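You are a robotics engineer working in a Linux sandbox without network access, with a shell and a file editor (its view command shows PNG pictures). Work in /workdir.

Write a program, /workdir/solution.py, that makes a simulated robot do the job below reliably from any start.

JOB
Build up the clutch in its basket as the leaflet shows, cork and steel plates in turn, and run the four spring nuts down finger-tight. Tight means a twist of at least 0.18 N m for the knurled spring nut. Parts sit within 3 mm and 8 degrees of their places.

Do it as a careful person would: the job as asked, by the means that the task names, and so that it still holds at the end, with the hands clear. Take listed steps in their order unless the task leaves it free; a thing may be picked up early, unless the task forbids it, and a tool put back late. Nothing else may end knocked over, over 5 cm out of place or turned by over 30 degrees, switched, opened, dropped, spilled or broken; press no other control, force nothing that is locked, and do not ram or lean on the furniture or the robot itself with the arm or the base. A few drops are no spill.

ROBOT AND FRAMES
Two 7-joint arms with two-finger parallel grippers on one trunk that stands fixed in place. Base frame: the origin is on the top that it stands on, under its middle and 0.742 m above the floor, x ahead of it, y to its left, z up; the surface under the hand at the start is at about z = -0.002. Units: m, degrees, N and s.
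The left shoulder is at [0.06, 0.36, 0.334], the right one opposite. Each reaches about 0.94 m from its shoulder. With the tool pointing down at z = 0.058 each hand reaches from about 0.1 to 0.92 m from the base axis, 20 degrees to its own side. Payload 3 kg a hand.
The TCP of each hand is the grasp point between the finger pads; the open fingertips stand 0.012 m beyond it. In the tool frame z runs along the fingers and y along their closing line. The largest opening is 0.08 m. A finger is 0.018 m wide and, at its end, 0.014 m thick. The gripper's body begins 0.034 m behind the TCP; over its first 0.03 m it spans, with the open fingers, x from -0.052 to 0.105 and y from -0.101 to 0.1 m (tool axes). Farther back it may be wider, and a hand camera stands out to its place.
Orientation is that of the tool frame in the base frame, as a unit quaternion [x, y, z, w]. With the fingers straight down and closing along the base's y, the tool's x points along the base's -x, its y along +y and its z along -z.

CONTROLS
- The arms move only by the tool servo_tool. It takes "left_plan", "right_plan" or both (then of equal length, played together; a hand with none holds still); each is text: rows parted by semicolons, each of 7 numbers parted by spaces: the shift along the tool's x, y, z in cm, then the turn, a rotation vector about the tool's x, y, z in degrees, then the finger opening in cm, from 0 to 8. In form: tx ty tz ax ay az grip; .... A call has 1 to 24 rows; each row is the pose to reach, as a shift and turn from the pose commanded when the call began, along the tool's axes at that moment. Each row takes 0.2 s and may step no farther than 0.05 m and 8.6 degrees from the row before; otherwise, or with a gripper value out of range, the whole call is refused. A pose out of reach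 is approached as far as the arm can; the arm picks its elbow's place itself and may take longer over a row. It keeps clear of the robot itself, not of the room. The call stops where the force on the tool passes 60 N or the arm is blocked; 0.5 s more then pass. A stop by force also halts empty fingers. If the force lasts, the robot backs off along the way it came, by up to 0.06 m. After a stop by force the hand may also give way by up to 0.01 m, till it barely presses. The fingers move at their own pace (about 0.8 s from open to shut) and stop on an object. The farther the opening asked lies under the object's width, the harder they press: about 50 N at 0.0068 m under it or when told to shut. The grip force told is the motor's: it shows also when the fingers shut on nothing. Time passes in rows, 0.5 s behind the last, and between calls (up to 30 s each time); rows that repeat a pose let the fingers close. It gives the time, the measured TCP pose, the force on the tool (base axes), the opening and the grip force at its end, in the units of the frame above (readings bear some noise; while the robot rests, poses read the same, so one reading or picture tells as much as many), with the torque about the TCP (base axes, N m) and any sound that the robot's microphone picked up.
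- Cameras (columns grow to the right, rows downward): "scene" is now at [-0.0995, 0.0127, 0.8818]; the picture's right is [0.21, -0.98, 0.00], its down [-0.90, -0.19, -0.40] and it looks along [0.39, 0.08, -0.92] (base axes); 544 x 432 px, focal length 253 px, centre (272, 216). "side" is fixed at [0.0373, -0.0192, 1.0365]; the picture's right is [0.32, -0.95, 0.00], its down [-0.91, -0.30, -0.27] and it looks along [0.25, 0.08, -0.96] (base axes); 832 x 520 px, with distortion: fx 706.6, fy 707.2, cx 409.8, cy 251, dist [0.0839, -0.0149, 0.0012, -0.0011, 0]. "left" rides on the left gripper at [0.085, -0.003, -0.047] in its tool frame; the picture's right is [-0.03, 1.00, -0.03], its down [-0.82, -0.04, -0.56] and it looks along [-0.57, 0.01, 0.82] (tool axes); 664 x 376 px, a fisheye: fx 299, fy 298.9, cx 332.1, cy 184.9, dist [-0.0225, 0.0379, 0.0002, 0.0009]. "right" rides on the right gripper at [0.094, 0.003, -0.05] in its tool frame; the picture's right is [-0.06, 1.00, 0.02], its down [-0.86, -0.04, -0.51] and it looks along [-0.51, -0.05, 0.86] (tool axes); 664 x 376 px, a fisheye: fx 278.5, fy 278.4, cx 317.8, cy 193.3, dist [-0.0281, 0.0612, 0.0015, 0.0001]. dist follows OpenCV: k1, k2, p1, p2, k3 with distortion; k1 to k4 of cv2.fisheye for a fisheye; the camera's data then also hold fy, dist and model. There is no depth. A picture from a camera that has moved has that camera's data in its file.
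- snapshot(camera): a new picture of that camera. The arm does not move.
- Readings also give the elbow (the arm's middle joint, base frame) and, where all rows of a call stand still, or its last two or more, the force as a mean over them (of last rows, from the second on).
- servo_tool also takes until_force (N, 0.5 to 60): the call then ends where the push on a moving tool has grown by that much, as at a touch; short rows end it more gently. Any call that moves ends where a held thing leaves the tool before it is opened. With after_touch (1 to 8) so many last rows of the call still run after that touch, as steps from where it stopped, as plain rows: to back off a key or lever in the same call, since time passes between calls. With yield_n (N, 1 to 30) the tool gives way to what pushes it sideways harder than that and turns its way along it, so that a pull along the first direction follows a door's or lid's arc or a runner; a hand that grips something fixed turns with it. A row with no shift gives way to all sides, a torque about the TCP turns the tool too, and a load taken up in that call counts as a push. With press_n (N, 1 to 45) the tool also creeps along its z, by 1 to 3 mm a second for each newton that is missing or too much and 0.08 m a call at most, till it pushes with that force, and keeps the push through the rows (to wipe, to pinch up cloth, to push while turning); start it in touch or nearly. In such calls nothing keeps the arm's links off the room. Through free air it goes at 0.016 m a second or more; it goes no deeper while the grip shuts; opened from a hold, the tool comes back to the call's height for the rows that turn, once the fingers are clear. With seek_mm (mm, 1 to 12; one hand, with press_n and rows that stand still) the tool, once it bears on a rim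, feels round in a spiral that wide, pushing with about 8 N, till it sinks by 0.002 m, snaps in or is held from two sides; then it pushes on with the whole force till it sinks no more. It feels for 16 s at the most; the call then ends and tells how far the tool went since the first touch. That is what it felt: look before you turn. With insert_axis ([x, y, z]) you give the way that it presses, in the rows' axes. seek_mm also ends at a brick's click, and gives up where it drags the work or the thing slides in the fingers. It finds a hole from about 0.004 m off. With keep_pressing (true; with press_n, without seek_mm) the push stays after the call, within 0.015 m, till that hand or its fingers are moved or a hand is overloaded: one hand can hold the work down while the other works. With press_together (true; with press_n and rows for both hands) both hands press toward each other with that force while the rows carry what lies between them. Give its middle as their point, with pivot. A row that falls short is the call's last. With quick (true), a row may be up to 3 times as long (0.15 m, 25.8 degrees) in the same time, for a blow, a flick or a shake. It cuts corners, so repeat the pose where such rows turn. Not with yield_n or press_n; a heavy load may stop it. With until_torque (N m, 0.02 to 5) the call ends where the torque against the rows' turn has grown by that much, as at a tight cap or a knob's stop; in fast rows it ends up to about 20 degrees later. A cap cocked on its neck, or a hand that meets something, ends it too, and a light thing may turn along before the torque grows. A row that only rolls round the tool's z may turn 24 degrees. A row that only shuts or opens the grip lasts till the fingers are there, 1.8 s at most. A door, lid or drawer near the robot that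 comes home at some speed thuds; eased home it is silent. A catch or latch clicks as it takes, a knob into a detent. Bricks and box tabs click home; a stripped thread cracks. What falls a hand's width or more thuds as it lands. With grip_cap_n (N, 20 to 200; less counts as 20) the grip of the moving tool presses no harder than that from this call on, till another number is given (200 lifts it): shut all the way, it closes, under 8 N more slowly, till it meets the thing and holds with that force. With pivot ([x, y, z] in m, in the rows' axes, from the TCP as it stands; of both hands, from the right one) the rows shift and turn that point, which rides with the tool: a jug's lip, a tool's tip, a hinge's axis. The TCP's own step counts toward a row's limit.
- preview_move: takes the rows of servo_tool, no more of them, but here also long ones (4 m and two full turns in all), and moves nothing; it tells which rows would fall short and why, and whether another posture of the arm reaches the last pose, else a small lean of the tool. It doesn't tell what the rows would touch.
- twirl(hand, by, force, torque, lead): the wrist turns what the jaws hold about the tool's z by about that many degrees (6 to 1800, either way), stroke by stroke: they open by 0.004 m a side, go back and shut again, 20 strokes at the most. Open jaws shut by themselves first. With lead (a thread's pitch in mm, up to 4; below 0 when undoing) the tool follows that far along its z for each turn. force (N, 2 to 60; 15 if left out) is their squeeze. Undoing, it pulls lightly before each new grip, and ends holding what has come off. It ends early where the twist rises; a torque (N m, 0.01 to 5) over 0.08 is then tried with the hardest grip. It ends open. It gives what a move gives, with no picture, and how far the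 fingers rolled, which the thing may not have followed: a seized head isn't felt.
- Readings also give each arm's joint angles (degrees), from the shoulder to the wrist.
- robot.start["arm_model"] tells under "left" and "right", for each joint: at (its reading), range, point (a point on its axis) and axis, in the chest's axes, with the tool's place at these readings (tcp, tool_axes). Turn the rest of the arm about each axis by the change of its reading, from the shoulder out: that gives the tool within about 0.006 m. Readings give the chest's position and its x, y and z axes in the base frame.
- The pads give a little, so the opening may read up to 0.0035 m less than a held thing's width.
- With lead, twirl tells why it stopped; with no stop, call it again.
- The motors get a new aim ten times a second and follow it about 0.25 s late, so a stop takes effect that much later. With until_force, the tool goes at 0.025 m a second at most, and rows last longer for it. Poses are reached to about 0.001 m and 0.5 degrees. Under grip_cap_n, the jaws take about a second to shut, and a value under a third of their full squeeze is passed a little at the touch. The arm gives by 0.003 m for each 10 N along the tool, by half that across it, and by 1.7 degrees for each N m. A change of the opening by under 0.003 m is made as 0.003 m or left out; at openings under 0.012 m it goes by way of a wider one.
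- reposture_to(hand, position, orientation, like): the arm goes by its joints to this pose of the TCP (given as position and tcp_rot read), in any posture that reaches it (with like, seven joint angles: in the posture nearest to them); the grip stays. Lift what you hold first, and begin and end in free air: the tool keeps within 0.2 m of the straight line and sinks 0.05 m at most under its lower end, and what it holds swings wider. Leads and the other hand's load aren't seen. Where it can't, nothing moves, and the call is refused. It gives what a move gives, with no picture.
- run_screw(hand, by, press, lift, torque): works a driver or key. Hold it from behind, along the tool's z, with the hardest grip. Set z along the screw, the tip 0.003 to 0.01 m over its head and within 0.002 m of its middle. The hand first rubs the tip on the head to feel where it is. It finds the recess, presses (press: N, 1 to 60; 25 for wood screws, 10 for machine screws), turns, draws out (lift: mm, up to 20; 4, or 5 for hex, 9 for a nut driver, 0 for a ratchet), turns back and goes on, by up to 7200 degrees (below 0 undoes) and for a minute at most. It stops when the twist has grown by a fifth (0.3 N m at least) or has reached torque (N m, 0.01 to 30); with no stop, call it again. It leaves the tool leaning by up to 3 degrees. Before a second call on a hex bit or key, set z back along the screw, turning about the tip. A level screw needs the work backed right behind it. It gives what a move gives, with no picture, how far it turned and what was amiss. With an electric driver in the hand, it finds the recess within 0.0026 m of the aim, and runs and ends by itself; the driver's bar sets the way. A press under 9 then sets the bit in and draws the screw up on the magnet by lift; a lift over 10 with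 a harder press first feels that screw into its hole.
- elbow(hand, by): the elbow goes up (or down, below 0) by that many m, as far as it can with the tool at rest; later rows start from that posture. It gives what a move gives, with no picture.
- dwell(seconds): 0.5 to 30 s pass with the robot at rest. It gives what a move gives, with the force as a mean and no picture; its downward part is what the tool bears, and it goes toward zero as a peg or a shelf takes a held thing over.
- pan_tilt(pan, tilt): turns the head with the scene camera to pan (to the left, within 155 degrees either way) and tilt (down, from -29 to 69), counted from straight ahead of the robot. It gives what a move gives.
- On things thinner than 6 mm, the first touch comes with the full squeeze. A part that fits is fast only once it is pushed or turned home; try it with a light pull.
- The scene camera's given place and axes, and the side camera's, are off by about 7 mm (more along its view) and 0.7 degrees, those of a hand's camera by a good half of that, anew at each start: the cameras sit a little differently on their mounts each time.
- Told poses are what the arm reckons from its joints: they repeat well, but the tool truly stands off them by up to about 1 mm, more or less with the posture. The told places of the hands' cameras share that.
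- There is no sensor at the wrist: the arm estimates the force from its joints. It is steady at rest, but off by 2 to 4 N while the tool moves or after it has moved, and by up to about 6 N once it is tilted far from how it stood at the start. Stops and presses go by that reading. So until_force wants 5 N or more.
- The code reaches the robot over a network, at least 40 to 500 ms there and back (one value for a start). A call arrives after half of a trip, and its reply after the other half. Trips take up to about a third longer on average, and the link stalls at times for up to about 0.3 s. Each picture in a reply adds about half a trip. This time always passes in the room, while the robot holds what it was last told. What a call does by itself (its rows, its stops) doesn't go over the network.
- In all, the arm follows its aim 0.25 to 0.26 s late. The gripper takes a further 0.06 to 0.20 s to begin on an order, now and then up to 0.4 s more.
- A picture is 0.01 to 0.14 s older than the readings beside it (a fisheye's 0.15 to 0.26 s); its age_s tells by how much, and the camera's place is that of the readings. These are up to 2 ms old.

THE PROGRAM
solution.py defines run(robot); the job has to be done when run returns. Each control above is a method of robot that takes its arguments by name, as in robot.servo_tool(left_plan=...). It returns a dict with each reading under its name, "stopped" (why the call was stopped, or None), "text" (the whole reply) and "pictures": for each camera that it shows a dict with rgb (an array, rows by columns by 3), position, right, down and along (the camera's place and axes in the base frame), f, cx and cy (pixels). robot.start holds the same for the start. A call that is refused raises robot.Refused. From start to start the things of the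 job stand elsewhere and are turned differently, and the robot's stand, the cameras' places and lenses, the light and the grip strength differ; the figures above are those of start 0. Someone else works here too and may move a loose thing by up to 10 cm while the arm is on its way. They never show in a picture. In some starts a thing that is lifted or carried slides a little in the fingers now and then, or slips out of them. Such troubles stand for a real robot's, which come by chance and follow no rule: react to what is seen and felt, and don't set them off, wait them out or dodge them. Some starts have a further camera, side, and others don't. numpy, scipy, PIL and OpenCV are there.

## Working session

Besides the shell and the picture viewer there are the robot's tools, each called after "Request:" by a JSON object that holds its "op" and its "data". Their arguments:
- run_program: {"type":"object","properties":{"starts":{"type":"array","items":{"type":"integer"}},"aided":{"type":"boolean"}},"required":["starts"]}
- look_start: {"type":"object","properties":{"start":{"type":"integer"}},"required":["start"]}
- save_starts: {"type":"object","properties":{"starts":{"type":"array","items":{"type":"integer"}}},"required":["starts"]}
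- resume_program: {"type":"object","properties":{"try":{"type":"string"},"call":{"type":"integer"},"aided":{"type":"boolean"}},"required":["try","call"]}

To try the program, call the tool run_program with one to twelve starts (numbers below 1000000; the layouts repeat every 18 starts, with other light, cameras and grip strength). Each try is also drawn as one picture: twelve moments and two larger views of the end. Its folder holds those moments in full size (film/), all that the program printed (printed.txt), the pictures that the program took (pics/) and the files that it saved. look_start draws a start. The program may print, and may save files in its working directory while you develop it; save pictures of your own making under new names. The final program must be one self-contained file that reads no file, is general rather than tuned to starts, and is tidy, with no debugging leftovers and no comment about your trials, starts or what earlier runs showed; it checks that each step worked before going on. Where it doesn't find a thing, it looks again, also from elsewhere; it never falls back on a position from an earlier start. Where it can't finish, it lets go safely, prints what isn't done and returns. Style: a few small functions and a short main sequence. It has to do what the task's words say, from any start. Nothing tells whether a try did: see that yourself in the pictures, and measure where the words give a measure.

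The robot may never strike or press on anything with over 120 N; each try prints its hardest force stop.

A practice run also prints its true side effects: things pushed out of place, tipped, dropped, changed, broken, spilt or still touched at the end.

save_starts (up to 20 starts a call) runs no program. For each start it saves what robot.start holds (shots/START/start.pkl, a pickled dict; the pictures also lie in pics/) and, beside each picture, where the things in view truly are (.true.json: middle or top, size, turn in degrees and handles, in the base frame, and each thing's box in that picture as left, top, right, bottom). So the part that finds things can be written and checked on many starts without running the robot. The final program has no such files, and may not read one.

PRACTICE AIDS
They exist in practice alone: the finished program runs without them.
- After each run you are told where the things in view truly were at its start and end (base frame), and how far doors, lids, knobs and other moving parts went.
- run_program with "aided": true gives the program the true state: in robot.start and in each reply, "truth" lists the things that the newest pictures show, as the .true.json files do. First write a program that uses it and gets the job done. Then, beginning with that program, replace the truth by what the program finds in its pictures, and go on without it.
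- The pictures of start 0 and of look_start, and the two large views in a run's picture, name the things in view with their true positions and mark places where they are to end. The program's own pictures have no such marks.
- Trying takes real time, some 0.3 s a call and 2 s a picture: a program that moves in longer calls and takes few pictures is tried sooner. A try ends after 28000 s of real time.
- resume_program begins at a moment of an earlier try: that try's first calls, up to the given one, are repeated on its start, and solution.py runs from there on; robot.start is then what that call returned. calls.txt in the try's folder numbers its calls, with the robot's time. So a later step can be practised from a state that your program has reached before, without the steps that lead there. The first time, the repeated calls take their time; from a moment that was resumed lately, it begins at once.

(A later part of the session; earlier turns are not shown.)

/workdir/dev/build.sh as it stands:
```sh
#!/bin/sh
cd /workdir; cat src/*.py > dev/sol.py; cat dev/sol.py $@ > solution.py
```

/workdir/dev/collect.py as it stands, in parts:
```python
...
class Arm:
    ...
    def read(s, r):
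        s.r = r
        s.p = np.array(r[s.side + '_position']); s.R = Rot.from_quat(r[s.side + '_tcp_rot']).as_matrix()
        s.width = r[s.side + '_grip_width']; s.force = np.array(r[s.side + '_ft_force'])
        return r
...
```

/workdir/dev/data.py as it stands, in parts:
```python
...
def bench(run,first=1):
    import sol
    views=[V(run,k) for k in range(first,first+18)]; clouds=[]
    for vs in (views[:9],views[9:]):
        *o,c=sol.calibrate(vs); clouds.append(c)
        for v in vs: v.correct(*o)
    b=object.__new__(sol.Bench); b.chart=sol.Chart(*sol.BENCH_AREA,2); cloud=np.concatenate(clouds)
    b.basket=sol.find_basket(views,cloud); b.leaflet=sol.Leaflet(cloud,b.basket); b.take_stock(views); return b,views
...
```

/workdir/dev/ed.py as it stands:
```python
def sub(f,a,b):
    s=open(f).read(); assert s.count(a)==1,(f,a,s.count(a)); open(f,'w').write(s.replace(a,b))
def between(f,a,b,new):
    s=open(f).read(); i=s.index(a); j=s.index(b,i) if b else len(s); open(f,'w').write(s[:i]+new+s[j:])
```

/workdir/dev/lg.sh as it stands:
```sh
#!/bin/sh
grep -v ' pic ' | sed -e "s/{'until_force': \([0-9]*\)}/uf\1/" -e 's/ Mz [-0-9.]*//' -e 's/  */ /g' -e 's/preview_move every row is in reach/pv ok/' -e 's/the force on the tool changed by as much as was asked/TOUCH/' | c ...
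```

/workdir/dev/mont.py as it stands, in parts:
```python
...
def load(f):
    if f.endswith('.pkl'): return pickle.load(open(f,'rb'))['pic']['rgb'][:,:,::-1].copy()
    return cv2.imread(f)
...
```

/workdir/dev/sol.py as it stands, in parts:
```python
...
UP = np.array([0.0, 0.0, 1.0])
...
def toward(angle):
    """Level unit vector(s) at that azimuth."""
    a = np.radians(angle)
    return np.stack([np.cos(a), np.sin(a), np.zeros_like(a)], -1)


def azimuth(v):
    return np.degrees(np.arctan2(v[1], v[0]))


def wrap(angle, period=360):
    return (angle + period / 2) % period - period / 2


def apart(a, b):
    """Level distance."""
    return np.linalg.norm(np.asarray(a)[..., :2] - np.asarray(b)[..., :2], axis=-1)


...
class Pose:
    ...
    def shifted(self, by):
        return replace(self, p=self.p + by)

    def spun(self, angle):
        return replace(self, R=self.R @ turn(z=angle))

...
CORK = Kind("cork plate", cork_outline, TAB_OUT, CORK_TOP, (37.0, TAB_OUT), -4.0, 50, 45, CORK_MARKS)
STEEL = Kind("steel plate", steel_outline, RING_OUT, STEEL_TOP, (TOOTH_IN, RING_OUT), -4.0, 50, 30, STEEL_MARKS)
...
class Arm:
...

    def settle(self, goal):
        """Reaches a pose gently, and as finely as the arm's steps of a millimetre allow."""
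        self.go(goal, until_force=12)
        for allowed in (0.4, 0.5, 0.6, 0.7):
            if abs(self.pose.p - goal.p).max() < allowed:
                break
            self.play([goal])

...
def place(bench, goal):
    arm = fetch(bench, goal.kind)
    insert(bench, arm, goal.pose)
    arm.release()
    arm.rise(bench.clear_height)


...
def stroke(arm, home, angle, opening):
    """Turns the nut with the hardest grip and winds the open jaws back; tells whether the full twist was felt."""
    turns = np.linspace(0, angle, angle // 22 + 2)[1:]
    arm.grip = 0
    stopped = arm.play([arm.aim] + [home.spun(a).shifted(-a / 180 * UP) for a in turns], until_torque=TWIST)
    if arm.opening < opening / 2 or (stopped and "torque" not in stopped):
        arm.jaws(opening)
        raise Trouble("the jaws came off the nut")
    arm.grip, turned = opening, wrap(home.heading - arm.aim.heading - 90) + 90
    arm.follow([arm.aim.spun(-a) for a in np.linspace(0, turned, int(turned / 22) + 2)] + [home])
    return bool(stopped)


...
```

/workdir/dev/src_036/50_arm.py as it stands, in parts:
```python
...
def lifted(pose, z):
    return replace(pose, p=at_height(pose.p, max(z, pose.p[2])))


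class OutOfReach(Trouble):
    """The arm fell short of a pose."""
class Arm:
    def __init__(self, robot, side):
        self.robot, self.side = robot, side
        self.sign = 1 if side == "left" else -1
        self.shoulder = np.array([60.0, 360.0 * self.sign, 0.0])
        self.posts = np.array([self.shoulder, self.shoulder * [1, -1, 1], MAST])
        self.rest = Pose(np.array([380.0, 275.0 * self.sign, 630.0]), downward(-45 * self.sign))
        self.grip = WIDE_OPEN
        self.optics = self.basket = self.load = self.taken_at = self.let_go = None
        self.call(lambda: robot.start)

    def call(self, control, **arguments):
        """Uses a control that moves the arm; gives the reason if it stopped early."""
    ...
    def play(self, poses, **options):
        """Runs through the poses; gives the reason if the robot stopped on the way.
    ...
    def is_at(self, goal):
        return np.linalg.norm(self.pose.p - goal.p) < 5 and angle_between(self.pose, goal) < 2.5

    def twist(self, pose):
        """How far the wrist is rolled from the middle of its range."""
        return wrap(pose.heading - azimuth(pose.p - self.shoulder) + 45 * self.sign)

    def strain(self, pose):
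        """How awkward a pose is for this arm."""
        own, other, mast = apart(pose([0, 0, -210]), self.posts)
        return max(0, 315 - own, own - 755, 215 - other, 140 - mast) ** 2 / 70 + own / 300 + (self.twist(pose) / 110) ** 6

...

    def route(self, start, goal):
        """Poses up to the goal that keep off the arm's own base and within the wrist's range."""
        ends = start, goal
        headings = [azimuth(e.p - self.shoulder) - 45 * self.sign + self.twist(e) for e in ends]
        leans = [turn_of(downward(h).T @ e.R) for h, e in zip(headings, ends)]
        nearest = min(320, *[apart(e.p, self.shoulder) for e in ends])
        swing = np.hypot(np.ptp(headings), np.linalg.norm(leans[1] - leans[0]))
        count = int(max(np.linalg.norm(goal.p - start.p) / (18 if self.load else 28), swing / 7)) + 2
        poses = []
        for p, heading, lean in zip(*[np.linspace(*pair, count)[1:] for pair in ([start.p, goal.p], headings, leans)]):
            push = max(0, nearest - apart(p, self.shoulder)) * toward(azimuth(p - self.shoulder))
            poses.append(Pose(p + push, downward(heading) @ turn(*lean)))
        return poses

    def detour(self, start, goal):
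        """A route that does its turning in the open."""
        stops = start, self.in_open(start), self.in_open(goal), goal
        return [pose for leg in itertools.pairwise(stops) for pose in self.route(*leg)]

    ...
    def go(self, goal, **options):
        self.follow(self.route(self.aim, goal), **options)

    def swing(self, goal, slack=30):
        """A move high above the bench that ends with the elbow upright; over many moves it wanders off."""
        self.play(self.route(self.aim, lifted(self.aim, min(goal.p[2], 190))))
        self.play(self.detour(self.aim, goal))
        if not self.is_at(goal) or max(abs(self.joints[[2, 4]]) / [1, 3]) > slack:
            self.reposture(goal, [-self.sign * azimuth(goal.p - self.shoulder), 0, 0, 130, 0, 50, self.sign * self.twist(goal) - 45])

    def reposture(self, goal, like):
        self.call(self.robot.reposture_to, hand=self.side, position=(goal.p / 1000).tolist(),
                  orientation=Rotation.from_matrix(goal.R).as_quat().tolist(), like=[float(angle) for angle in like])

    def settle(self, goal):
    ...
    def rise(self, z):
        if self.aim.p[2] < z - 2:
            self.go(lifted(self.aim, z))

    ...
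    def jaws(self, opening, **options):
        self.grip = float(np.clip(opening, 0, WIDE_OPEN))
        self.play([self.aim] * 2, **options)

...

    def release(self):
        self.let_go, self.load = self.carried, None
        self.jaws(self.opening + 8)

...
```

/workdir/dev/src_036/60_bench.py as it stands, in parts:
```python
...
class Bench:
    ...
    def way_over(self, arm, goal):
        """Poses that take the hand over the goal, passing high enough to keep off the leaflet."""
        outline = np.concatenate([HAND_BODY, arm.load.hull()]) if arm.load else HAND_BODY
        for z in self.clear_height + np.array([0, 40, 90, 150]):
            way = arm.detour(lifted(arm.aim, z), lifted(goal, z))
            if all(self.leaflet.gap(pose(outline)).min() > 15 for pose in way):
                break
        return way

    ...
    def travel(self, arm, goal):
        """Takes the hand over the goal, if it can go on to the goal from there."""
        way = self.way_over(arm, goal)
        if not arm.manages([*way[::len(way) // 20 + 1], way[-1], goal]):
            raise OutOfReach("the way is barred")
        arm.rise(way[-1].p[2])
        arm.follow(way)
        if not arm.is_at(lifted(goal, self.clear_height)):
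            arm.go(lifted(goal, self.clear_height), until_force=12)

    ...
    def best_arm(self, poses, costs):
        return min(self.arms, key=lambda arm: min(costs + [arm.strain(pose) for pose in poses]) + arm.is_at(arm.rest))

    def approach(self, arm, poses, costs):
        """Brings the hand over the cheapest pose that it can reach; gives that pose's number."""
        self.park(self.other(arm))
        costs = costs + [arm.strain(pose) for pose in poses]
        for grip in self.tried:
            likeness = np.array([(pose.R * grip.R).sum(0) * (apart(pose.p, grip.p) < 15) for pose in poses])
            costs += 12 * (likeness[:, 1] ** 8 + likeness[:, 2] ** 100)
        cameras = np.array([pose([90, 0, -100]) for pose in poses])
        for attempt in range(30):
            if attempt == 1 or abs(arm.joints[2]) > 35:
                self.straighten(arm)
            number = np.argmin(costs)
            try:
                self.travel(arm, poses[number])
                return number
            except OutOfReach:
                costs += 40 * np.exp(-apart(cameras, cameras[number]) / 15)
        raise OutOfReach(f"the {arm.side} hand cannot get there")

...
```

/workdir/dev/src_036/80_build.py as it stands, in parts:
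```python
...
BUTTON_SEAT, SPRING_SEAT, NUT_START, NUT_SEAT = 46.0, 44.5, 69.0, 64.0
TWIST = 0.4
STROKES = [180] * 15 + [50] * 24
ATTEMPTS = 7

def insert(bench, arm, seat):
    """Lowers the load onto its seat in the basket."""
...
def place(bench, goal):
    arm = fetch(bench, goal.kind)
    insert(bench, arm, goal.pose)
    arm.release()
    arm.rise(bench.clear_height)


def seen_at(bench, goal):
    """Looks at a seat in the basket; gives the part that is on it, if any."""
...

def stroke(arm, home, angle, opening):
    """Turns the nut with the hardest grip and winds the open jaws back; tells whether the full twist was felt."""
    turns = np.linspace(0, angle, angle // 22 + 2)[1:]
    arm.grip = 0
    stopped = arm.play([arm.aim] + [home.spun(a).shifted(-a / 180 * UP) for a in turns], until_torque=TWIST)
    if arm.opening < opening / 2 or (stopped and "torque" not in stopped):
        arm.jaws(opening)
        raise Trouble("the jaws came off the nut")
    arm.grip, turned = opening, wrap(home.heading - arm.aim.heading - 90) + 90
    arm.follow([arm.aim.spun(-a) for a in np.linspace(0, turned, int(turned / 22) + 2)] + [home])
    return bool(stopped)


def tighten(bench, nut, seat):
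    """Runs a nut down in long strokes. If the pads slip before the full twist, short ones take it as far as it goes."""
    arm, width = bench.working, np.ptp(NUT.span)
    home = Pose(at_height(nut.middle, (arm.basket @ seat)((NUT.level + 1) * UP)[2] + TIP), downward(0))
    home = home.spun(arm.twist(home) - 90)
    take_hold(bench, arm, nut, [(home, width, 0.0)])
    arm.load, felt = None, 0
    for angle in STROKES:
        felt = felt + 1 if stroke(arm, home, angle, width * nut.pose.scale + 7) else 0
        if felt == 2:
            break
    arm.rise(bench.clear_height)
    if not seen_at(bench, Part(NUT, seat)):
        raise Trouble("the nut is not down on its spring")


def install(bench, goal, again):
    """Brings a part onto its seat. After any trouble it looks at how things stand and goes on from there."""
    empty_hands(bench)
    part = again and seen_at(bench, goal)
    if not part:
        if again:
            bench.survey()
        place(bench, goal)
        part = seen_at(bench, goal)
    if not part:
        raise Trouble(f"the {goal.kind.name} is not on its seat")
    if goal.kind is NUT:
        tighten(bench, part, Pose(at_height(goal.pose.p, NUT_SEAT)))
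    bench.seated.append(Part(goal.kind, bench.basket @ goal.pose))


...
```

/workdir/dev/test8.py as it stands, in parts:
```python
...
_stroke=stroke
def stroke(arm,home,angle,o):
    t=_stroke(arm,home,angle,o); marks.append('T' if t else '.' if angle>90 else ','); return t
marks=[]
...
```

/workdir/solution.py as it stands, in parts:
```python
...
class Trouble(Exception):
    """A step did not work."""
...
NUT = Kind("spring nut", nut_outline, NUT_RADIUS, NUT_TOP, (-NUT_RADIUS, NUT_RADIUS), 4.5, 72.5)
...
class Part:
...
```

View /workdir/v/a.png

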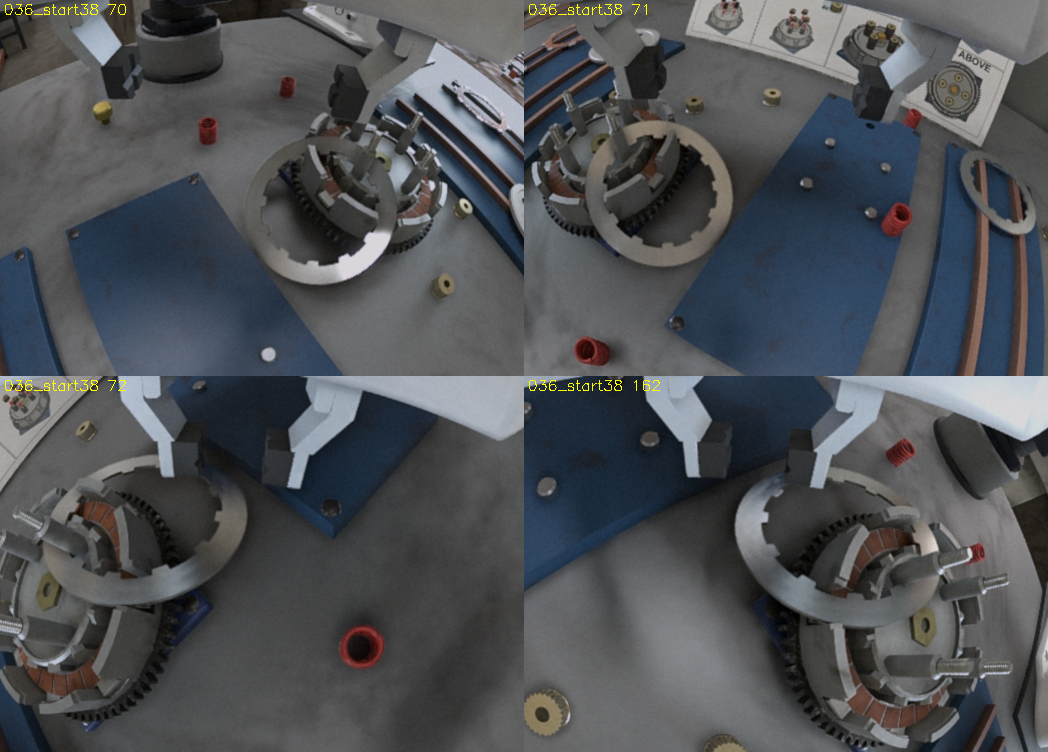

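```bash
cd /workdir && cat dev/ed.py && python3 - <<'EOF'
import sys; sys.path.insert(0,'dev')
from ed import *
sub('50_arm.py','''    def route(self, start, goal):''','''    def above(self, pose, z):
        """The pose raised to that height, and drawn away from the shoulders that overhang the arms' feet."""
        for shoulder in self.posts[:2]:
            pose = pose.shifted(max(0, 195 - apart(pose.p, shoulder)) * toward(azimuth(pose.p - shoulder)))
        return lifted(pose, z)

    def route(self, start, goal):''')
sub('50_arm.py','''        self.play(self.route(self.aim, lifted(self.aim, min(goal.p[2], 190))))
        self.play(self.detour(self.aim, goal))
        if not self.is_at(goal) or max(abs(self.joints[[2, 4]]) / [1, 3]) > slack:
            self.reposture(goal, [-self.sign * azimuth(goal.p - self.shoulder), 0, 0, 130, 0, 50, self.sign * self.twist(goal) - 45])

    def reposture(self, goal, like):
        self.call(self.robot.reposture_to, hand=self.side, position=(goal.p / 1000).tolist(),
                  orientation=Rotation.from_matrix(goal.R).as_quat().tolist(), like=[float(angle) for angle in like])
''','''        self.play(self.route(self.aim, self.above(self.aim, min(goal.p[2], 190))))
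        self.play(self.detour(self.aim, goal))
        if not self.is_at(goal) or max(abs(self.joints[[2, 4]]) / [1, 3]) > slack:
            self.reposture(goal)

    def reposture(self, goal):
        like = -self.sign * azimuth(goal.p - self.shoulder), 0, 0, 130, 0, 50, self.sign * self.twist(goal) - 45
        for _ in range(4):
            with suppress(OutOfReach):
                return self.call(self.robot.reposture_to, hand=self.side, position=(goal.p / 1000).tolist(),
                                 orientation=Rotation.from_matrix(goal.R).as_quat().tolist(), like=list(map(float, like)))
        raise OutOfReach(f"the {self.side} arm finds no way")
''')
sub('50_arm.py','''            self.go(lifted(self.aim, z))''','''            self.go(self.above(self.aim, z))''')
sub('50_arm.py','''    def release(self):
        self.let_go, self.load = self.carried, None
        self.jaws(self.opening + 8)''','''    def release(self, room=8):
        self.let_go, self.load = self.carried, None
        self.jaws(self.opening + room)''')
sub('50_arm.py','''        self.optics = self.basket = self.load = self.taken_at = self.let_go = None
''','''        self.optics = self.basket = self.load = self.taken_at = self.let_go = None
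        self.unreached = []
''')
sub('60_bench.py','''arm.detour(lifted(arm.aim, z), lifted(goal, z))''','''arm.detour(arm.above(arm.aim, z), arm.above(goal, z))''')
sub('60_bench.py','''        if not arm.is_at(lifted(goal, self.clear_height)):
            arm.go(lifted(goal, self.clear_height), until_force=12)''','''        if not arm.is_at(arm.above(goal, self.clear_height)):
            arm.go(arm.above(goal, self.clear_height), until_force=12)''')
sub('60_bench.py','''        return min(self.arms, key=lambda arm: min(costs + [arm.strain(pose) for pose in poses]) + arm.is_at(arm.rest))
''','''        def effort(arm):
            failures = sum(apart(place, poses[0].p) < 110 for place in arm.unreached)
            return min(costs + [arm.strain(pose) for pose in poses]) + arm.is_at(arm.rest) + 100 * failures

        return min(self.arms, key=effort)
''')
sub('60_bench.py','''            costs += 12 * (likeness''','''            costs += (12 + costs / 2) * (likeness''')
sub('60_bench.py','''        raise OutOfReach(f"the {arm.side} hand cannot get there")''','''        arm.unreached.append(poses[0].p)
        raise OutOfReach(f"the {arm.side} hand cannot get there")''')
sub('80_build.py','''    arm.release()
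    arm.rise(bench.clear_height)


def seen_at''','''    arm.release(20 if goal.kind in (CORK, STEEL) else 8)
    arm.rise(bench.clear_height)


def seen_at''')
sub('80_build.py','''    turns = np.linspace(0, angle, angle // 22 + 2)[1:]
    arm.grip = 0
    stopped = arm.play([arm.aim] + [home.spun(a).shifted(-a / 180 * UP) for a in turns], until_torque=TWIST)
''','''    def screwed(by):
        return home.spun(by).shifted(-by / 180 * UP)

    arm.grip = 0
    stopped = arm.play([arm.aim, *map(screwed, np.linspace(0, angle, angle // 22 + 2)[1:])], until_torque=TWIST)
''')
sub('80_build.py','''    arm.grip, turned = opening, wrap(home.heading - arm.aim.heading - 90) + 90
''','''    turned = wrap(home.heading - arm.pose.heading - 90) + 90
    arm.grip, arm.aim = opening, screwed(turned)
''')
sub('80_build.py','ATTEMPTS = 7','ATTEMPTS = 10')
EOF
grep -B8 -A3 "limit at" runs/036_start41/log.txt | grep -v preview | sh dev/lg.sh | cut -c1-190 | head -14;  grep -B4 -A1 "SHORT" runs/036_start45/log.txt | sh dev/lg.sh | cut -c1-190 | head
```

```text
def sub(f,a,b):
    s=open(f).read(); assert s.count(a)==1,(f,a,s.count(a)); open(f,'w').write(s.replace(a,b))
def between(f,a,b,new):
    s=open(f).read(); i=s.index(a); j=s.index(b,i) if b else len(s); open(f,'w').write(s[:i]+new+s[j:])
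 #360 t662 servo l [293.5 -18.1 114.3] h-46.1 [-0.11 0.04] F [-0.9, 1.5, -0.9] w16.9 64.7 [ 46 8 12 148 -4 25 15] 
 fit button_outline 1 [0.39 0.3 0.96] [-0. -0. -0.] 0.59
 #362 t664 servo l uf12 [292.5 -18.4 103.1] h-45.6 [-0.04 -0.11] F [-1.2, -0.4, 0.3] w16.9 63.9 [ 46 9 11 148 -5 22 16] 
 #363 t669 servo l uf7 [292.9 -18.5 67. ] h-45.6 [-0.04 -0.11] F [0.9, 0.6, 1.1] w16.9 64.4 [ 50 16 7 147 -6 17 17] 
 IN [ 0.47 -0.16 45.46] h120.0 ax[-0.04 -0.04] s1.000
 #364 t670 servo l [292.7 -19.2 66.5] h-45.6 [ 0.11 -0.04] F [-0.3, 0.9, 0.7] w24.4 0.0 [ 50 16 7 147 -6 17 17] the force on the tool passed its limit at 60 N (the readings are from after th
 #365 t672 servo l [292.6 -19. 114.4] h-45.6 [ 0.21 -0.09] F [-0.6, 0.2, 0.0] w24.4 0.0 [ 48 8 10 148 -3 24 15] 
 #367 t673 servo l [285.1 -12. 114.5] h-39.9 [ 0.18 -0.19] F [2.3, -0.9, -0.8] w80.1 0.1 [ 49 6 10 150 -2 24 20] 
 #396 t756 servo r [255.4 -36.3 116.6] h63.4 [ 0.09 -16.56] F [-0.9, 0.9, 0.4] w79.6 0.2 [ 60 1 12 164 57 -3 -50] 
 #397 t758 servo r [255.5 -37.9 116. ] h50.5 [ -0.16 -18.27] F [-1.1, 1.3, 0.2] w79.6 0.1 [ 88 3 -13 164 64 -8 -40] 
 #398 t759 servo r uf12 [255.5 -37.9 115.9] h50.4 [ -0.08 -18.23] F [-1.1, 1.2, 0.3] w23.4 0.1 [ 88 3 -13 164 64 -8 -40] 
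TROUBLE the right hand fell short
SHORT right [255.32 -37.32 52.26] h50.0 ax[11.38 13.56] s1.000
 #399 pv okTraceback (most recent call last):
  File "<stdin>", line 3, in <module>
  File "/workdir/dev/ed.py", line 2, in sub
    s=open(f).read(); assert s.count(a)==1,(f,a,s.count(a)); open(f,'w').write(s.replace(a,b))
      ~~~~^^^
FileNotFoundError: [Errno 2] No such file or directory: '50_arm.py'
```

```bash
cd /workdir && sed -i '1i import os; os.chdir("/workdir/src")' dev/ed.py && python3 - <<'EOF'
import sys; sys.path.insert(0,'dev')
from ed import *
sub('50_arm.py','''    def route(self, start, goal):''','''    def above(self, pose, z):
        """The pose raised to that height, and drawn away from the shoulders that overhang the arms' feet."""
        for shoulder in self.posts[:2]:
            pose = pose.shifted(max(0, 195 - apart(pose.p, shoulder)) * toward(azimuth(pose.p - shoulder)))
        return lifted(pose, z)

    def route(self, start, goal):''')
between('50_arm.py','        self.play(self.route(self.aim, lifted(self.aim, min(','    def settle','''        self.play(self.route(self.aim, self.above(self.aim, min(goal.p[2], 190))))
        self.play(self.detour(self.aim, goal))
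        if not self.is_at(goal) or max(abs(self.joints[[2, 4]]) / [1, 3]) > slack:
            self.reposture(goal)

    def reposture(self, goal):
        like = -self.sign * azimuth(goal.p - self.shoulder), 0, 0, 130, 0, 50, self.sign * self.twist(goal) - 45
        for _ in range(4):
            with suppress(OutOfReach):
                return self.call(self.robot.reposture_to, hand=self.side, position=(goal.p / 1000).tolist(),
                                 orientation=Rotation.from_matrix(goal.R).as_quat().tolist(), like=list(map(float, like)))
        raise OutOfReach(f"the {self.side} arm finds no way")

''')
sub('50_arm.py','''            self.go(lifted(self.aim, z))''','''            self.go(self.above(self.aim, z))''')
sub('50_arm.py','def release(self):','def release(self, room=8):')
sub('50_arm.py','self.jaws(self.opening + 8)','self.jaws(self.opening + room)')
sub('50_arm.py','''self.let_go = None
        self.call(''','''self.let_go = None
        self.unreached = []
        self.call(''')
sub('60_bench.py','''arm.detour(lifted(arm.aim, z), lifted(goal, z))''','''arm.detour(arm.above(arm.aim, z), arm.above(goal, z))''')
sub('60_bench.py','''is_at(lifted(goal, self.clear_height)):
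            arm.go(lifted(goal''','''is_at(arm.above(goal, self.clear_height)):
            arm.go(arm.above(goal''')
sub('60_bench.py','''        return min(self.arms, key=lambda arm: min(costs + [arm.strain(pose) for pose in poses]) + arm.is_at(arm.rest))
''','''        def effort(arm):
            failures = sum(apart(place, poses[0].p) < 110 for place in arm.unreached)
            return min(costs + [arm.strain(pose) for pose in poses]) + arm.is_at(arm.rest) + 100 * failures

        return min(self.arms, key=effort)
''')
sub('60_bench.py','''costs += 12 * (likeness''','''costs += (12 + costs / 2) * (likeness''')
sub('60_bench.py','''        raise OutOfReach(f"the {arm.side} hand cannot''','''        arm.unreached.append(poses[0].p)
        raise OutOfReach(f"the {arm.side} hand cannot''')
sub('80_build.py','''goal.pose)
    arm.release()''','''goal.pose)
    arm.release(20 if goal.kind in (CORK, STEEL) else 8)''')
between('80_build.py','    turns = np.linspace(0, angle','    if arm.opening < opening / 2','''    def screwed(by):
        return home.spun(by).shifted(-by / 180 * UP)

    arm.grip = 0
    stopped = arm.play([arm.aim, *map(screwed, np.linspace(0, angle, angle // 22 + 2)[1:])], until_torque=TWIST)
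''')
sub('80_build.py','''    arm.grip, turned = opening, wrap(home.heading - arm.aim.heading - 90) + 90
''','''    turned = wrap(home.heading - arm.pose.heading - 90) + 90
    arm.grip, arm.aim = opening, screwed(turned)
''')
sub('80_build.py','ATTEMPTS = 7','ATTEMPTS = 10')
EOF
sh dev/res.sh 023_start9 11 15; python3 -m pyflakes dev/sol.py; sed -n '538,543p' runs/023_start9/calls.txt | cut -c1-100
```

```text
538 967.4 s snapshot
539 967.7 s preview_move
540 971.1 s servo_tool
541 971.3 s snapshot
542 971.6 s preview_move
543 977.2 s servo_tool
python3.13: No module named pyflakes
```

Request:
{"op": "resume_program", "data": {"try": "023_start9", "call": 541, "aided": true}}

```text
start 9: the program ran to its end; ended at 2281 s after 644 calls; force stops 0; side effects: none; picture: runs/038_start9/film.png
truly, at the start (base frame, m): cork-lined plate middle [0.31, 0.205, 0.02], turned -83.0 degrees; toothed steel plate middle [0.294, -0.287, 0.02], turned -88.0 degrees; cork-lined plate middle [0.289, 0.335, 0.02], turned -97.0 degrees; toothed steel plate middle [0.445, -0.294, 0.02], turned -92.0 degrees; cork-lined plate middle [0.442, 0.339, 0.02], turned -85.0 degrees; pressure plate middle [0.446, 0.191, 0.027], turned -90.0 degrees; brass thrust button middle [0.224, -0.113, 0.01], turned 33.0 degrees; clutch spring middle [0.474, 0.052, 0.01], turned 160.0 degrees; clutch spring middle [0.257, -0.035, 0.01], turned -63.0 degrees; clutch spring middle [0.175, -0.187, 0.01], turned 97.0 degrees; clutch spring middle [0.2, -0.009, 0.01], turned 127.0 degrees; knurled spring nut middle [0.169, -0.056, 0.005], turned -5.0 degrees; knurled spring nut middle [0.429, -0.114, 0.02], turned 123.0 degrees; knurled spring nut middle [0.53, -0.205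, 0.005], turned -106.0 degrees; knurled spring nut middle [0.171, -0.151, 0.005], turned 1.0 degrees; clutch pack leaflet middle [0.631, 0.018, 0.124], turned -91.0 degrees
truly, at the end (base frame, m): cork-lined plate middle [0.305, 0.025, 0.028], turned 178.0 degrees; toothed steel plate middle [0.304, 0.025, 0.031], turned -92.0 degrees; cork-lined plate middle [0.305, 0.025, 0.033], turned -46.0 degrees; toothed steel plate middle [0.304, 0.025, 0.036], turned -61.0 degrees; cork-lined plate middle [0.305, 0.025, 0.038], turned -137.0 degrees; pressure plate middle [0.305, 0.025, 0.048], turned -92.0 degrees; brass thrust button middle [0.304, 0.025, 0.055], turned 76.0 degrees; clutch spring middle [0.303, -0.004, 0.054], turned -145.0 degrees; clutch spring middle [0.276, 0.025, 0.054], turned -23.0 degrees; clutch spring middle [0.306, 0.052, 0.054], turned 123.0 degrees; clutch spring middle [0.332, 0.024, 0.054], turned 48.0 degrees; knurled spring nut middle [0.277, 0.025, 0.069], turned 146.0 degrees; knurled spring nut middle [0.332, 0.024, 0.069], turned -25.0 degrees; knurled spring nut middle [0.305, 0.053, 0.069], turned 41.0 degrees; knurled spring nut middle [0.304, -0.003, 0.069], turned 130.0 degrees
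0 troubles
```

```bash
cd /workdir && grep "TWIST" runs/038_start9/log.txt; awk '/^===== /{f=($2==11)} f' runs/038_start9/log.txt | grep "until_torque" | sh dev/lg.sh | awk '{print}' | cut -c1-125 | sed -n '9,20p;37,39p'; python3 - <<'EOF'
import pickle,glob
fs=sorted(glob.glob('/workdir/runs/038_start9/v*.pkl'))
d=pickle.load(open(fs[-1],'rb'))
for t in d['truth']:
    if 'nut' in t['name']: print(t)
EOF
```

```text
   TWIST ............T..,T,,,,,,,,,,,,,,,,,,,,T,
   TWIST ...............,,,,,,T,,,,,,T,,,,T,,,T,
   TWIST ............T..,,T,,,T,,,,,,,,,T,,,,,,,
   TWIST ...............,,,T,,,,,,,T,,,,,,,,,,,,
 #159 t1268 servo l {'until_torque': 0.4} [276.5 25.4 81.7] h167.8 [ 0.22 -0.14] F [3.3, 1.2, 2.5] w15.2 33.0 [ 20 10 33 155 
 #161 t1274 servo l {'until_torque': 0.4} [277.2 25.3 82.2] h167.8 [-0. 0.] F [2.0, 2.7, 5.2] w14.8 32.5 [ 21 10 32 156 -18 1
 #163 t1280 servo l {'until_torque': 0.4} [277.1 25.3 81.7] h167.7 [0.04 0.34] F [1.4, 2.5, 4.1] w14.8 33.3 [ 21 10 32 156 -1
 #165 t1288 servo l {'until_torque': 0.4} [276.5 25.5 81.8] h168.0 [0.15 0.33] F [2.1, 2.2, 4.6] w15.2 32.6 [ 22 10 32 156 -1
 #167 t1293 servo l {'until_torque': 0.4} [276.6 25. 82. ] h-41.6 [-0.25 -0.03] F [1.0, -0.2, 2.7] w15.2 32.9 [ 45 8 11 156 -
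 #169 t1299 servo l {'until_torque': 0.4} [276.6 25.4 82. ] h167.5 [-0. 0.] F [1.2, 0.4, 2.8] w15.2 33.0 [ 17 10 36 155 -21 1
 #171 t1307 servo l {'until_torque': 0.4} [276.6 25.3 81.9] h167.8 [-0.01 -0.11] F [2.4, 1.9, 2.7] w15.2 32.9 [ 19 10 34 155 
 #173 t1312 servo l {'until_torque': 0.4} [276.4 25.3 82.4] h-61.8 [ 0.1 -0.06] F [0.5, 0.4, 1.3] w15.2 33.2 [ 40 8 15 156 -8
 #175 t1316 servo l {'until_torque': 0.4} [276.5 25.1 82.1] h-52.2 [-0.1 0.05] F [-0.1, 1.3, 2.7] w15.2 33.8 [ 41 8 14 156 -8
 #177 t1320 servo l {'until_torque': 0.4} [276.8 24.9 81.9] h-61.8 [-0.1 0.06] F [2.3, -2.3, 2.1] w15.2 33.0 [ 39 8 16 156 -9
 #179 t1323 servo l {'until_torque': 0.4} [276.7 25.1 82.8] h-62.3 [-0. 0.] F [1.2, 0.6, 2.6] w15.2 33.2 [ 38 8 17 156 -9 16 
 #181 t1327 servo l {'until_torque': 0.4} [276.4 25.6 82.6] h-62.1 [-0.1 0.06] F [1.9, -0.4, 1.8] w15.2 32.4 [ 38 8 18 156 -9
 #215 t1394 servo l {'until_torque': 0.4} [276.6 25. 82.2] h-62.2 [-0.1 0.06] F [2.4, 0.8, 1.0] w15.2 32.9 [ 39 8 16 156 -9 1
 #217 t1397 servo l {'until_torque': 0.4} [276.2 25.4 82. ] h-43.8 [-0.04 -0.11] F [1.4, 1.1, 2.5] w15.2 32.8 [ 42 8 14 156 -
 #219 t1401 servo l {'until_torque': 0.4} [276.5 25.5 81.9] h-61.8 [-0.1 0.06] F [-0.2, 1.0, 3.1] w15.2 33.0 [ 38 8 17 156 -9
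{'name': 'knurled spring nut', 'centre': [0.277, 0.025, 0.069], 'size': [0.018, 0.018, 0.011], 'yaw': 146.0, 'tilt': 0, 'foot_top_z': [0.064, 0.075]}
{'name': 'knurled spring nut', 'centre': [0.332, 0.024, 0.069], 'size': [0.018, 0.018, 0.011], 'yaw': -25.0, 'tilt': 0, 'foot_top_z': [0.064, 0.075]}
{'name': 'knurled spring nut', 'centre': [0.305, 0.053, 0.069], 'size': [0.018, 0.018, 0.011], 'yaw': 41.0, 'tilt': 0, 'foot_top_z': [0.064, 0.075]}
{'name': 'knurled spring nut', 'centre': [0.304, -0.003, 0.069], 'size': [0.018, 0.018, 0.011], 'yaw': 130.0, 'tilt': 0, 'foot_top_z': [0.064, 0.075]}
```

```bash
cd /workdir; cat dev/test9.py; for r in 025 028 030; do echo == $r; grep -v '^  #' runs/${r}_*/log.txt | cut -c1-260 | head -24; done
```

```text
def run(robot):
    robot=Spy(robot)
    arm=min((Arm(robot,s) for s in ('left','right')),key=lambda a:a.pose.p[2]); home=arm.pose; w=arm.opening
    def nut():
        robot.snapshot(camera=arm.side)
        return [t for t in robot.truth if 'nut' in t['name'] and apart(np.array(t['centre'])*1000,home.p)<5][0]
    st=dict(y=nut()['yaw'],tot=0,z=0)
    def M(): return arm.torque
    def stroke(cap,by,step,**k):
        nonlocal home
        arm.jaws(w+8); a=wrap(arm.aim.heading-home.heading); a=a-360*(a>10)
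        arm.play([replace(arm.aim,p=home.p).spun(x) for x in np.linspace(0,a,int(abs(a)/20)+2)[1:]]); m0=M()
        arm.jaws(0,grip_cap_n=cap); m1=M(); h=arm.pose.heading; F=robot.last[arm.side+'_grip_force']; w1=arm.opening
        s=arm.play([home.spun(x).shifted(-x/360*UP*(cap==20)) for x in np.arange(step,by+.1,step)],**k)
        Fz=robot.last[arm.side+'_ft_force'][2]; t=nut(); d=(st['y']-t['yaw']+20)%360-20; st['y']=t['yaw']; st['tot']+=d; home=home.shifted(-d/360*UP)
        return d,bool(s)
    arm.jaws(w+8)
    for thr in ():
        r=[]
        for step in (2,2,15,15):
            r.append(int(bool(arm.play([home.spun(x*step) for x in range(1,11)],until_torque=thr))))
            a=wrap(arm.aim.heading-home.heading); arm.play([replace(arm.aim,p=home.p).spun(x) for x in np.linspace(0,a,9)[1:]])
        print('air',thr,r)
    for i in range(20):
        if stroke(20,180,20)[0]<140: break
    def series(n,*a,**k):
        r=[stroke(*a,**k) for _ in range(n)]
        print(a,k,' '.join('%d%s'%(d,'S'*s) for d,s in r),st['tot'])
    series(2,21,60,20); base=st['y']; rows=[]
    def ang(): return wrap(base-nut()['yaw'])
    def recentre():
        arm.jaws(w+8); a=wrap(arm.aim.heading-home.heading); arm.play([replace(arm.aim,p=home.p).spun(x) for x in np.linspace(0,a,int(abs(a)/8)+2)[1:]])
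    series(3,200,60,20); recentre(); print('plain',ang(),home.heading)
    centre=np.array([304.5,25,0]); out=toward(azimuth(home.p-centre)); R=downward(azimuth(out)-90); tang=np.cross(out,UP)
    def Fv(): return robot.last[arm.side+'_ft_force']
    def rel(v):
        s=np.array(v)@R/10; arm.call(robot.servo_tool,**{arm.side+'_plan':'; '.join('%.4f %.4f %.4f 0 0 0 8'%tuple(s*k) for k in (.33,.67,1))})
    for depth in (10,16):
        arm.jaws(0); arm.play([arm.aim.spun(-x) for x in range(5,76,5)]); recentre()
        a=Pose(home.p+(8.4-40+3)*out-7*tang,R)
        arm.go(arm.aim.shifted(25*UP)); arm.jaws(80); arm.go(a.shifted(25*UP)); arm.settle(a)
        rel(-depth*out); r=[]
        for i in range(14):
            r.append((Fv()[0],Fv()[1],M(),(arm.pose.p-a.p)@tang,ang())); rel(1.3*tang)
        print(np.array(r).T); rel(depth*out); arm.aim=arm.pose
        arm.go(arm.aim.shifted(25*UP)); arm.jaws(w+8); arm.go(home.shifted(25*UP)); arm.settle(home); series(2,200,60,20); recentre(); print(ang())
    arm.go(arm.aim.shifted(45*UP))
== 025
== 028
== 030
SHORT left [251.22  19.77  80.41] h89.2 ax[0. 0.] s1.000
```

```bash
cd /workdir; for r in 024 025 026 027 028 029 030 031; do echo == $(ls -d runs/${r}_*); cat runs/${r}_*/printed.txt | sed -e 's/  */ /g' | cut -c1-200 | head -16; done; grep -h "grip_cap_n': 200" runs/036_*/log.txt runs/023_*/log.txt /dev/null | head -0; for d in runs/036_* runs/023_* runs/021_*; do echo -n "$(basename $d | cut -c10-):$(grep "grip_cap_n': 200" $d/log.txt | head -1 | sed -e 's/.* w[0-9.]* \([0-9]*\).*/\1/') "; done
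```

```text
== runs/024_start9
air 0.1 [0, 0, 1, 0]
air 0.15 [0, 0, 0, 1]
air 0.2 [0, 1, 0, 0]
air 0.3 [0, 0, 0, 0]
Traceback (most recent call last):
 File "solution.py", line 1458, in run
 if stroke(20,180,20)<150: break
 ~~~~~~^^^^^^^^^^^
 File "solution.py", line 1448, in stroke
 print(f"F{F:.0f} st{step} {list(k.values()) or ''} hand{(h-arm.pose.heading+20)%360-20:.0f} nut{d:.0f} tot{st['tot']:.0f} z{arm.pose.p[2]:.1f} w{w1:.1f}/{arm.opening:.1f} M{m0} {m1} {M()} Fz{robot.la
 ~~~~~~~~~~^^^^^^^^^^^^^^^^^^^^^^
KeyError: 'left_ft_force'
== runs/025_start9
F20 st20 hand180 nut179 tot179 z85.2 w15.5/15.5 M0.09 0.07 0.01 Fz3.6 
F19 st20 hand180 nut174 tot353 z84.9 w15.5/15.5 M-0.05 0.08 0.08 Fz1.9 
F19 st20 hand180 nut180 tot533 z84.6 w15.5/15.5 M0.08 0.08 -0.03 Fz2.5 
F19 st20 hand180 nut172 tot705 z83.8 w15.9/15.9 M-0.13 -0.03 -0.06 Fz2.6 
F19 st20 hand180 nut179 tot884 z83.8 w15.9/15.9 M-0.05 -0.03 0.08 Fz3.0 
F19 st20 hand180 nut175 tot1059 z83.0 w15.9/15.9 M0.1 0.12 -0.09 Fz2.7 
F19 st20 hand180 nut150 tot1209 z82.5 w15.5/15.5 M0.1 0.11 -0.02 Fz1.7 
F19 st20 hand180 nut178 tot1387 z82.2 w15.5/15.5 M-0.03 0.05 -0.08 Fz1.6 
F19 st20 hand181 nut177 tot1564 z81.3 w15.9/15.9 M-0.01 0.06 0.03 Fz2.7 
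F20 st20 hand180 nut176 tot1740 z81.4 w15.9/15.9 M-0.04 -0.14 -0.11 Fz3.2 
F19 st20 hand180 nut174 tot1914 z80.6 w15.9/15.9 M0.09 0.09 -0.09 Fz3.1 
F19 st20 hand180 nut122 tot2036 z80.6 w15.9/15.5 M-0.02 0.05 0.02 Fz1.5 
F20 st20 hand40 nut2 tot2038 z80.3 w15.5/15.9 M-0.01 -0.05 0.01 Fz2.1 
F19 st20 hand40 nut1 tot2039 z80.7 w15.5/15.9 M0.08 0.14 0.01 Fz2.1 
F19 st2 hand40 nut0 tot2039 z80.4 w15.5/15.9 M-0.02 -0.04 0.03 Fz1.3 
F19 st2 hand40 nut0 tot2039 z80.2 w15.5/15.9 M0.06 0.07 -0.17 Fz3.1 
== runs/026_start9
(21, 12, 2) {'until_torque': 0.1} -2S 0S 0 0S 0S 2035.0
(21, 12, 2) {'until_torque': 0.15} 0S 1 0S 0S 0S 2036.0
(21, 12, 2) {'until_torque': 0.2} 0 0S 0S 0 0S 2036.0
(21, 12, 2) {'until_torque': 0.25} 0 0S 1 0S 0 2037.0
(200, 12, 2) {'until_torque': 0.2} 0S 0S 0S 0S 1S 2038.0
(200, 12, 2) {'until_torque': 0.25} 1S 0 0 0 -9S 2030.0
(200, 12, 2) {'until_torque': 0.3} 7 2S 0S 1 0 2040.0
(200, 168, 24) {} row 1 steps farther than a row can; nothing moved
(200, 168, 24) {'until_torque': 0.35} row 1 steps farther than a row can; nothing moved
(200, 175, 25) {'quick': True} 1 0 1 0 1 2052.0
(200, 180, 45) {'quick': True} row 1 steps farther than a row can; nothing moved
(200, 180, 60) {'quick': True, 'until_torque': 0.5} row 1 steps farther than a row can; nothing moved
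(200, 168, 24) {} row 1 steps farther than a row can; nothing moved
== runs/027_start3
(21, 60, 20) {} 1 1 2173.0
4 [ 0.06 0.1 -35.75] 0.03
6 [ 0.09 0.14 -28.5 ] 0.01
4 [ 0.08 0.1 -20.75] 0.07
8 [ 0.08 0.08 -12.12] 0.04
4 [ 0.13 0.45 -3.5 ] 0.06
5 [0.14 0.09 3.2 ] 0.04
7 [ 0.16 0.3 11.14] 0.05
6 [ 0.2 0.21 19.17] 0.04
6 [ 0.17 0.43 27.17] 0.06
6 [ 0.18 0.35 35. ] 0.04
6 [ 0.18 0.59 43.33] 0.05
6 [ 0.19 0.27 51. ] 0.08
4 [ 0.21 0.38 58. ] 0.06
(200, 60, 20) {} 87 16 2 1 2279.0
end 106.0
== runs/028_start9
(21, 60, 20) {} 0 0 2039.0
4 [ 0.04 0.02 -37. ] 0.02
5 [ 0.07 0.11 -28.2 ] 0.04
3 [ 0.08 0.16 -20.33] 0.02
6 [ 0.08 0.13 -12.17] 0.02
6 [ 0.11 0.16 -3. ] 0.06
30 [0.12 0.17 4.17] 0.05
(200, 60, 20) {} 9 1 0 0 2049.0
end 10.0
== runs/029_start9
(21, 60, 20) {} 0 1 2040.0
(200, 60, 20) {} 8 1 0 2049.0
plain 9.0 -99.81661885924953
Traceback (most recent call last):
 File "solution.py", line 1476, in run
 for P in (25,35,45): thumb(P,80,8.4-40+3)
 ~~~~~^^^^^^^^^^^^^^^
 File "solution.py", line 1474, in thumb
 arm.go(a.shifted(12*tang)); arm.go(a); r.append(ang())
 ~~~~~~^^^
 File "solution.py", line 820, in go
 self.follow(self.route(self.aim, goal), **options)
== runs/030_start9
(21, 60, 20) {} 0 0 2039.0
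(200, 60, 20) {} 9 1 0 2049.0
plain 10.0 -99.81661885924953
thumb 25 80 [10.0, 10.0] [-25.6, -14.9, 2.4] [-3.69 6.66 -0.31] 79.9 None
thumb 35 80 [11.0, 11.0] [-35.1, -19.5, 3.1] [-3.82 4.97 -1.11] 79.9 None
thumb 45 80 [12.0, 13.0] [-45.0, -26.7, 4.7] [-3.83 4.37 -0.61] 80.3 None
Traceback (most recent call last):
 File "solution.py", line 1477, in run
 thumb(45,0,8.4+14+3)
 ~~~~~^^^^^^^^^^^^^^^
 File "solution.py", line 1474, in thumb
 arm.play([arm.aim.shifted(x*out) for x in (6,12)]); arm.aim=arm.pose; arm.go(a); r.append(ang())
== runs/031_start9
(21, 60, 20) {} 0 1 2040.0
(200, 60, 20) {} 8 1 0 2049.0
plain 9.0 -99.81661885924953
[[-17.3 -17.4 -16.7 -17.3 -17.6 -16.9 -16.6 -17.7 -20.1 -18.5 -18.4 -18.5 -18.9 -19. ]
 [ -0.4 -4. -7.5 -9.5 -10.3 -10.4 -10.1 -11.5 -12.7 -12.6 -12.2 -12.5 -13.4 -13.3 ]
 [ 0.26 0.4 0.52 0.61 0.55 0.45 0.44 0.39 0.5 0.39 0.36 0.36 0.32 0.27]
 [ 0.36 0.56 0.66 0.86 2.06 2.86 4.56 5.66 6.76 7.56 9.36 11.16 11.36 13.06]
 [ 8. 8. 8. 8. 8. 8. 8. 8. 8. 8. 9. 9. 9. 9. ]]
(200, 60, 20) {} 0 0 2049.0
9.0
[[-33.6 -33.1 -33.2 -35.4 -35. -34.8 -34.1 -33.3 -33. -32.2 -32.3 -31.4 -32.2 -32.9 ]
 [ 1.6 -1. -3.5 -7.4 -10.1 -16.2 -18.8 -19.3 -18.9 -19.3 -19.1 -18.9 -19.5 -19.7 ]
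 [ 0.28 0.37 0.47 0.62 0.73 1.01 1.05 1.03 0.94 0.81 0.77 0.66 0.68 0.72]
 [ -0.43 -0.33 -0.13 -0.03 0.17 0.47 0.87 1.57 3.57 5.46 6.17 7.46 8.47 10.06]
 [ 8. 8. 8. 8. 8. 9. 9. 9. 9. 10. 10. 10. 11. 11. ]]
(200, 60, 20) {} 2 1 2052.0
36:68 38:63 41:63 43:58 45:61 46:57 47:59 48:65 50:67 51:45 53:63 55:62 11:51 13:55 14:58 16:36 19:57 22:32 3:60 30:32 5:43 6:40 8:32 9:32 0:50 10:56 12:56 15:50 17:61 2:47 21:39 37:63 4:66 7:38 
```

```bash
cd /workdir && python3 - <<'EOF'
import sys; sys.path.insert(0,'dev')
from ed import *
between('80_build.py','TWIST = 0.4','ATTEMPTS','''# The strokes on a nut: by how much each one turns it, and at what twist (N m) it ends early.
STROKES = [(180, 0.4)] * 15 + [(50, 0.4)] * 24 + [(50, 0.22)] * 10
''')
sub('80_build.py','def stroke(arm, home, angle, opening):','def stroke(arm, home, opening, angle, twist):')
sub('80_build.py','whether the full twist was felt','whether that twist was felt')
sub('80_build.py','until_torque=TWIST','until_torque=twist')
between('80_build.py','    for angle in STROKES:','def install','''    for angle, twist in STROKES:
        felt = felt + 1 if stroke(arm, home, width * nut.pose.scale + 7, angle, twist) else 0
        if felt == 2:
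            break
    arm.rise(bench.clear_height)
    if felt < 2 or not seen_at(bench, Part(NUT, seat)):
        raise Trouble("the nut is not tight on its spring")


''')
sub('../dev/test8.py','''def stroke(arm,home,angle,o):
    t=_stroke(arm,home,angle,o); marks.append('T' if t else''','''def stroke(arm,home,o,angle,tw):
    t=_stroke(arm,home,o,angle,tw); marks.append('tT'[tw>.3] if t else''')
EOF
sh dev/build.sh dev/spy.py dev/test8.py; python3 -c "import ast;ast.parse(open('solution.py').read())"; head -3 dev/test8.py
```

```text
DROP=0
def tr(robot,p,r=25):
```

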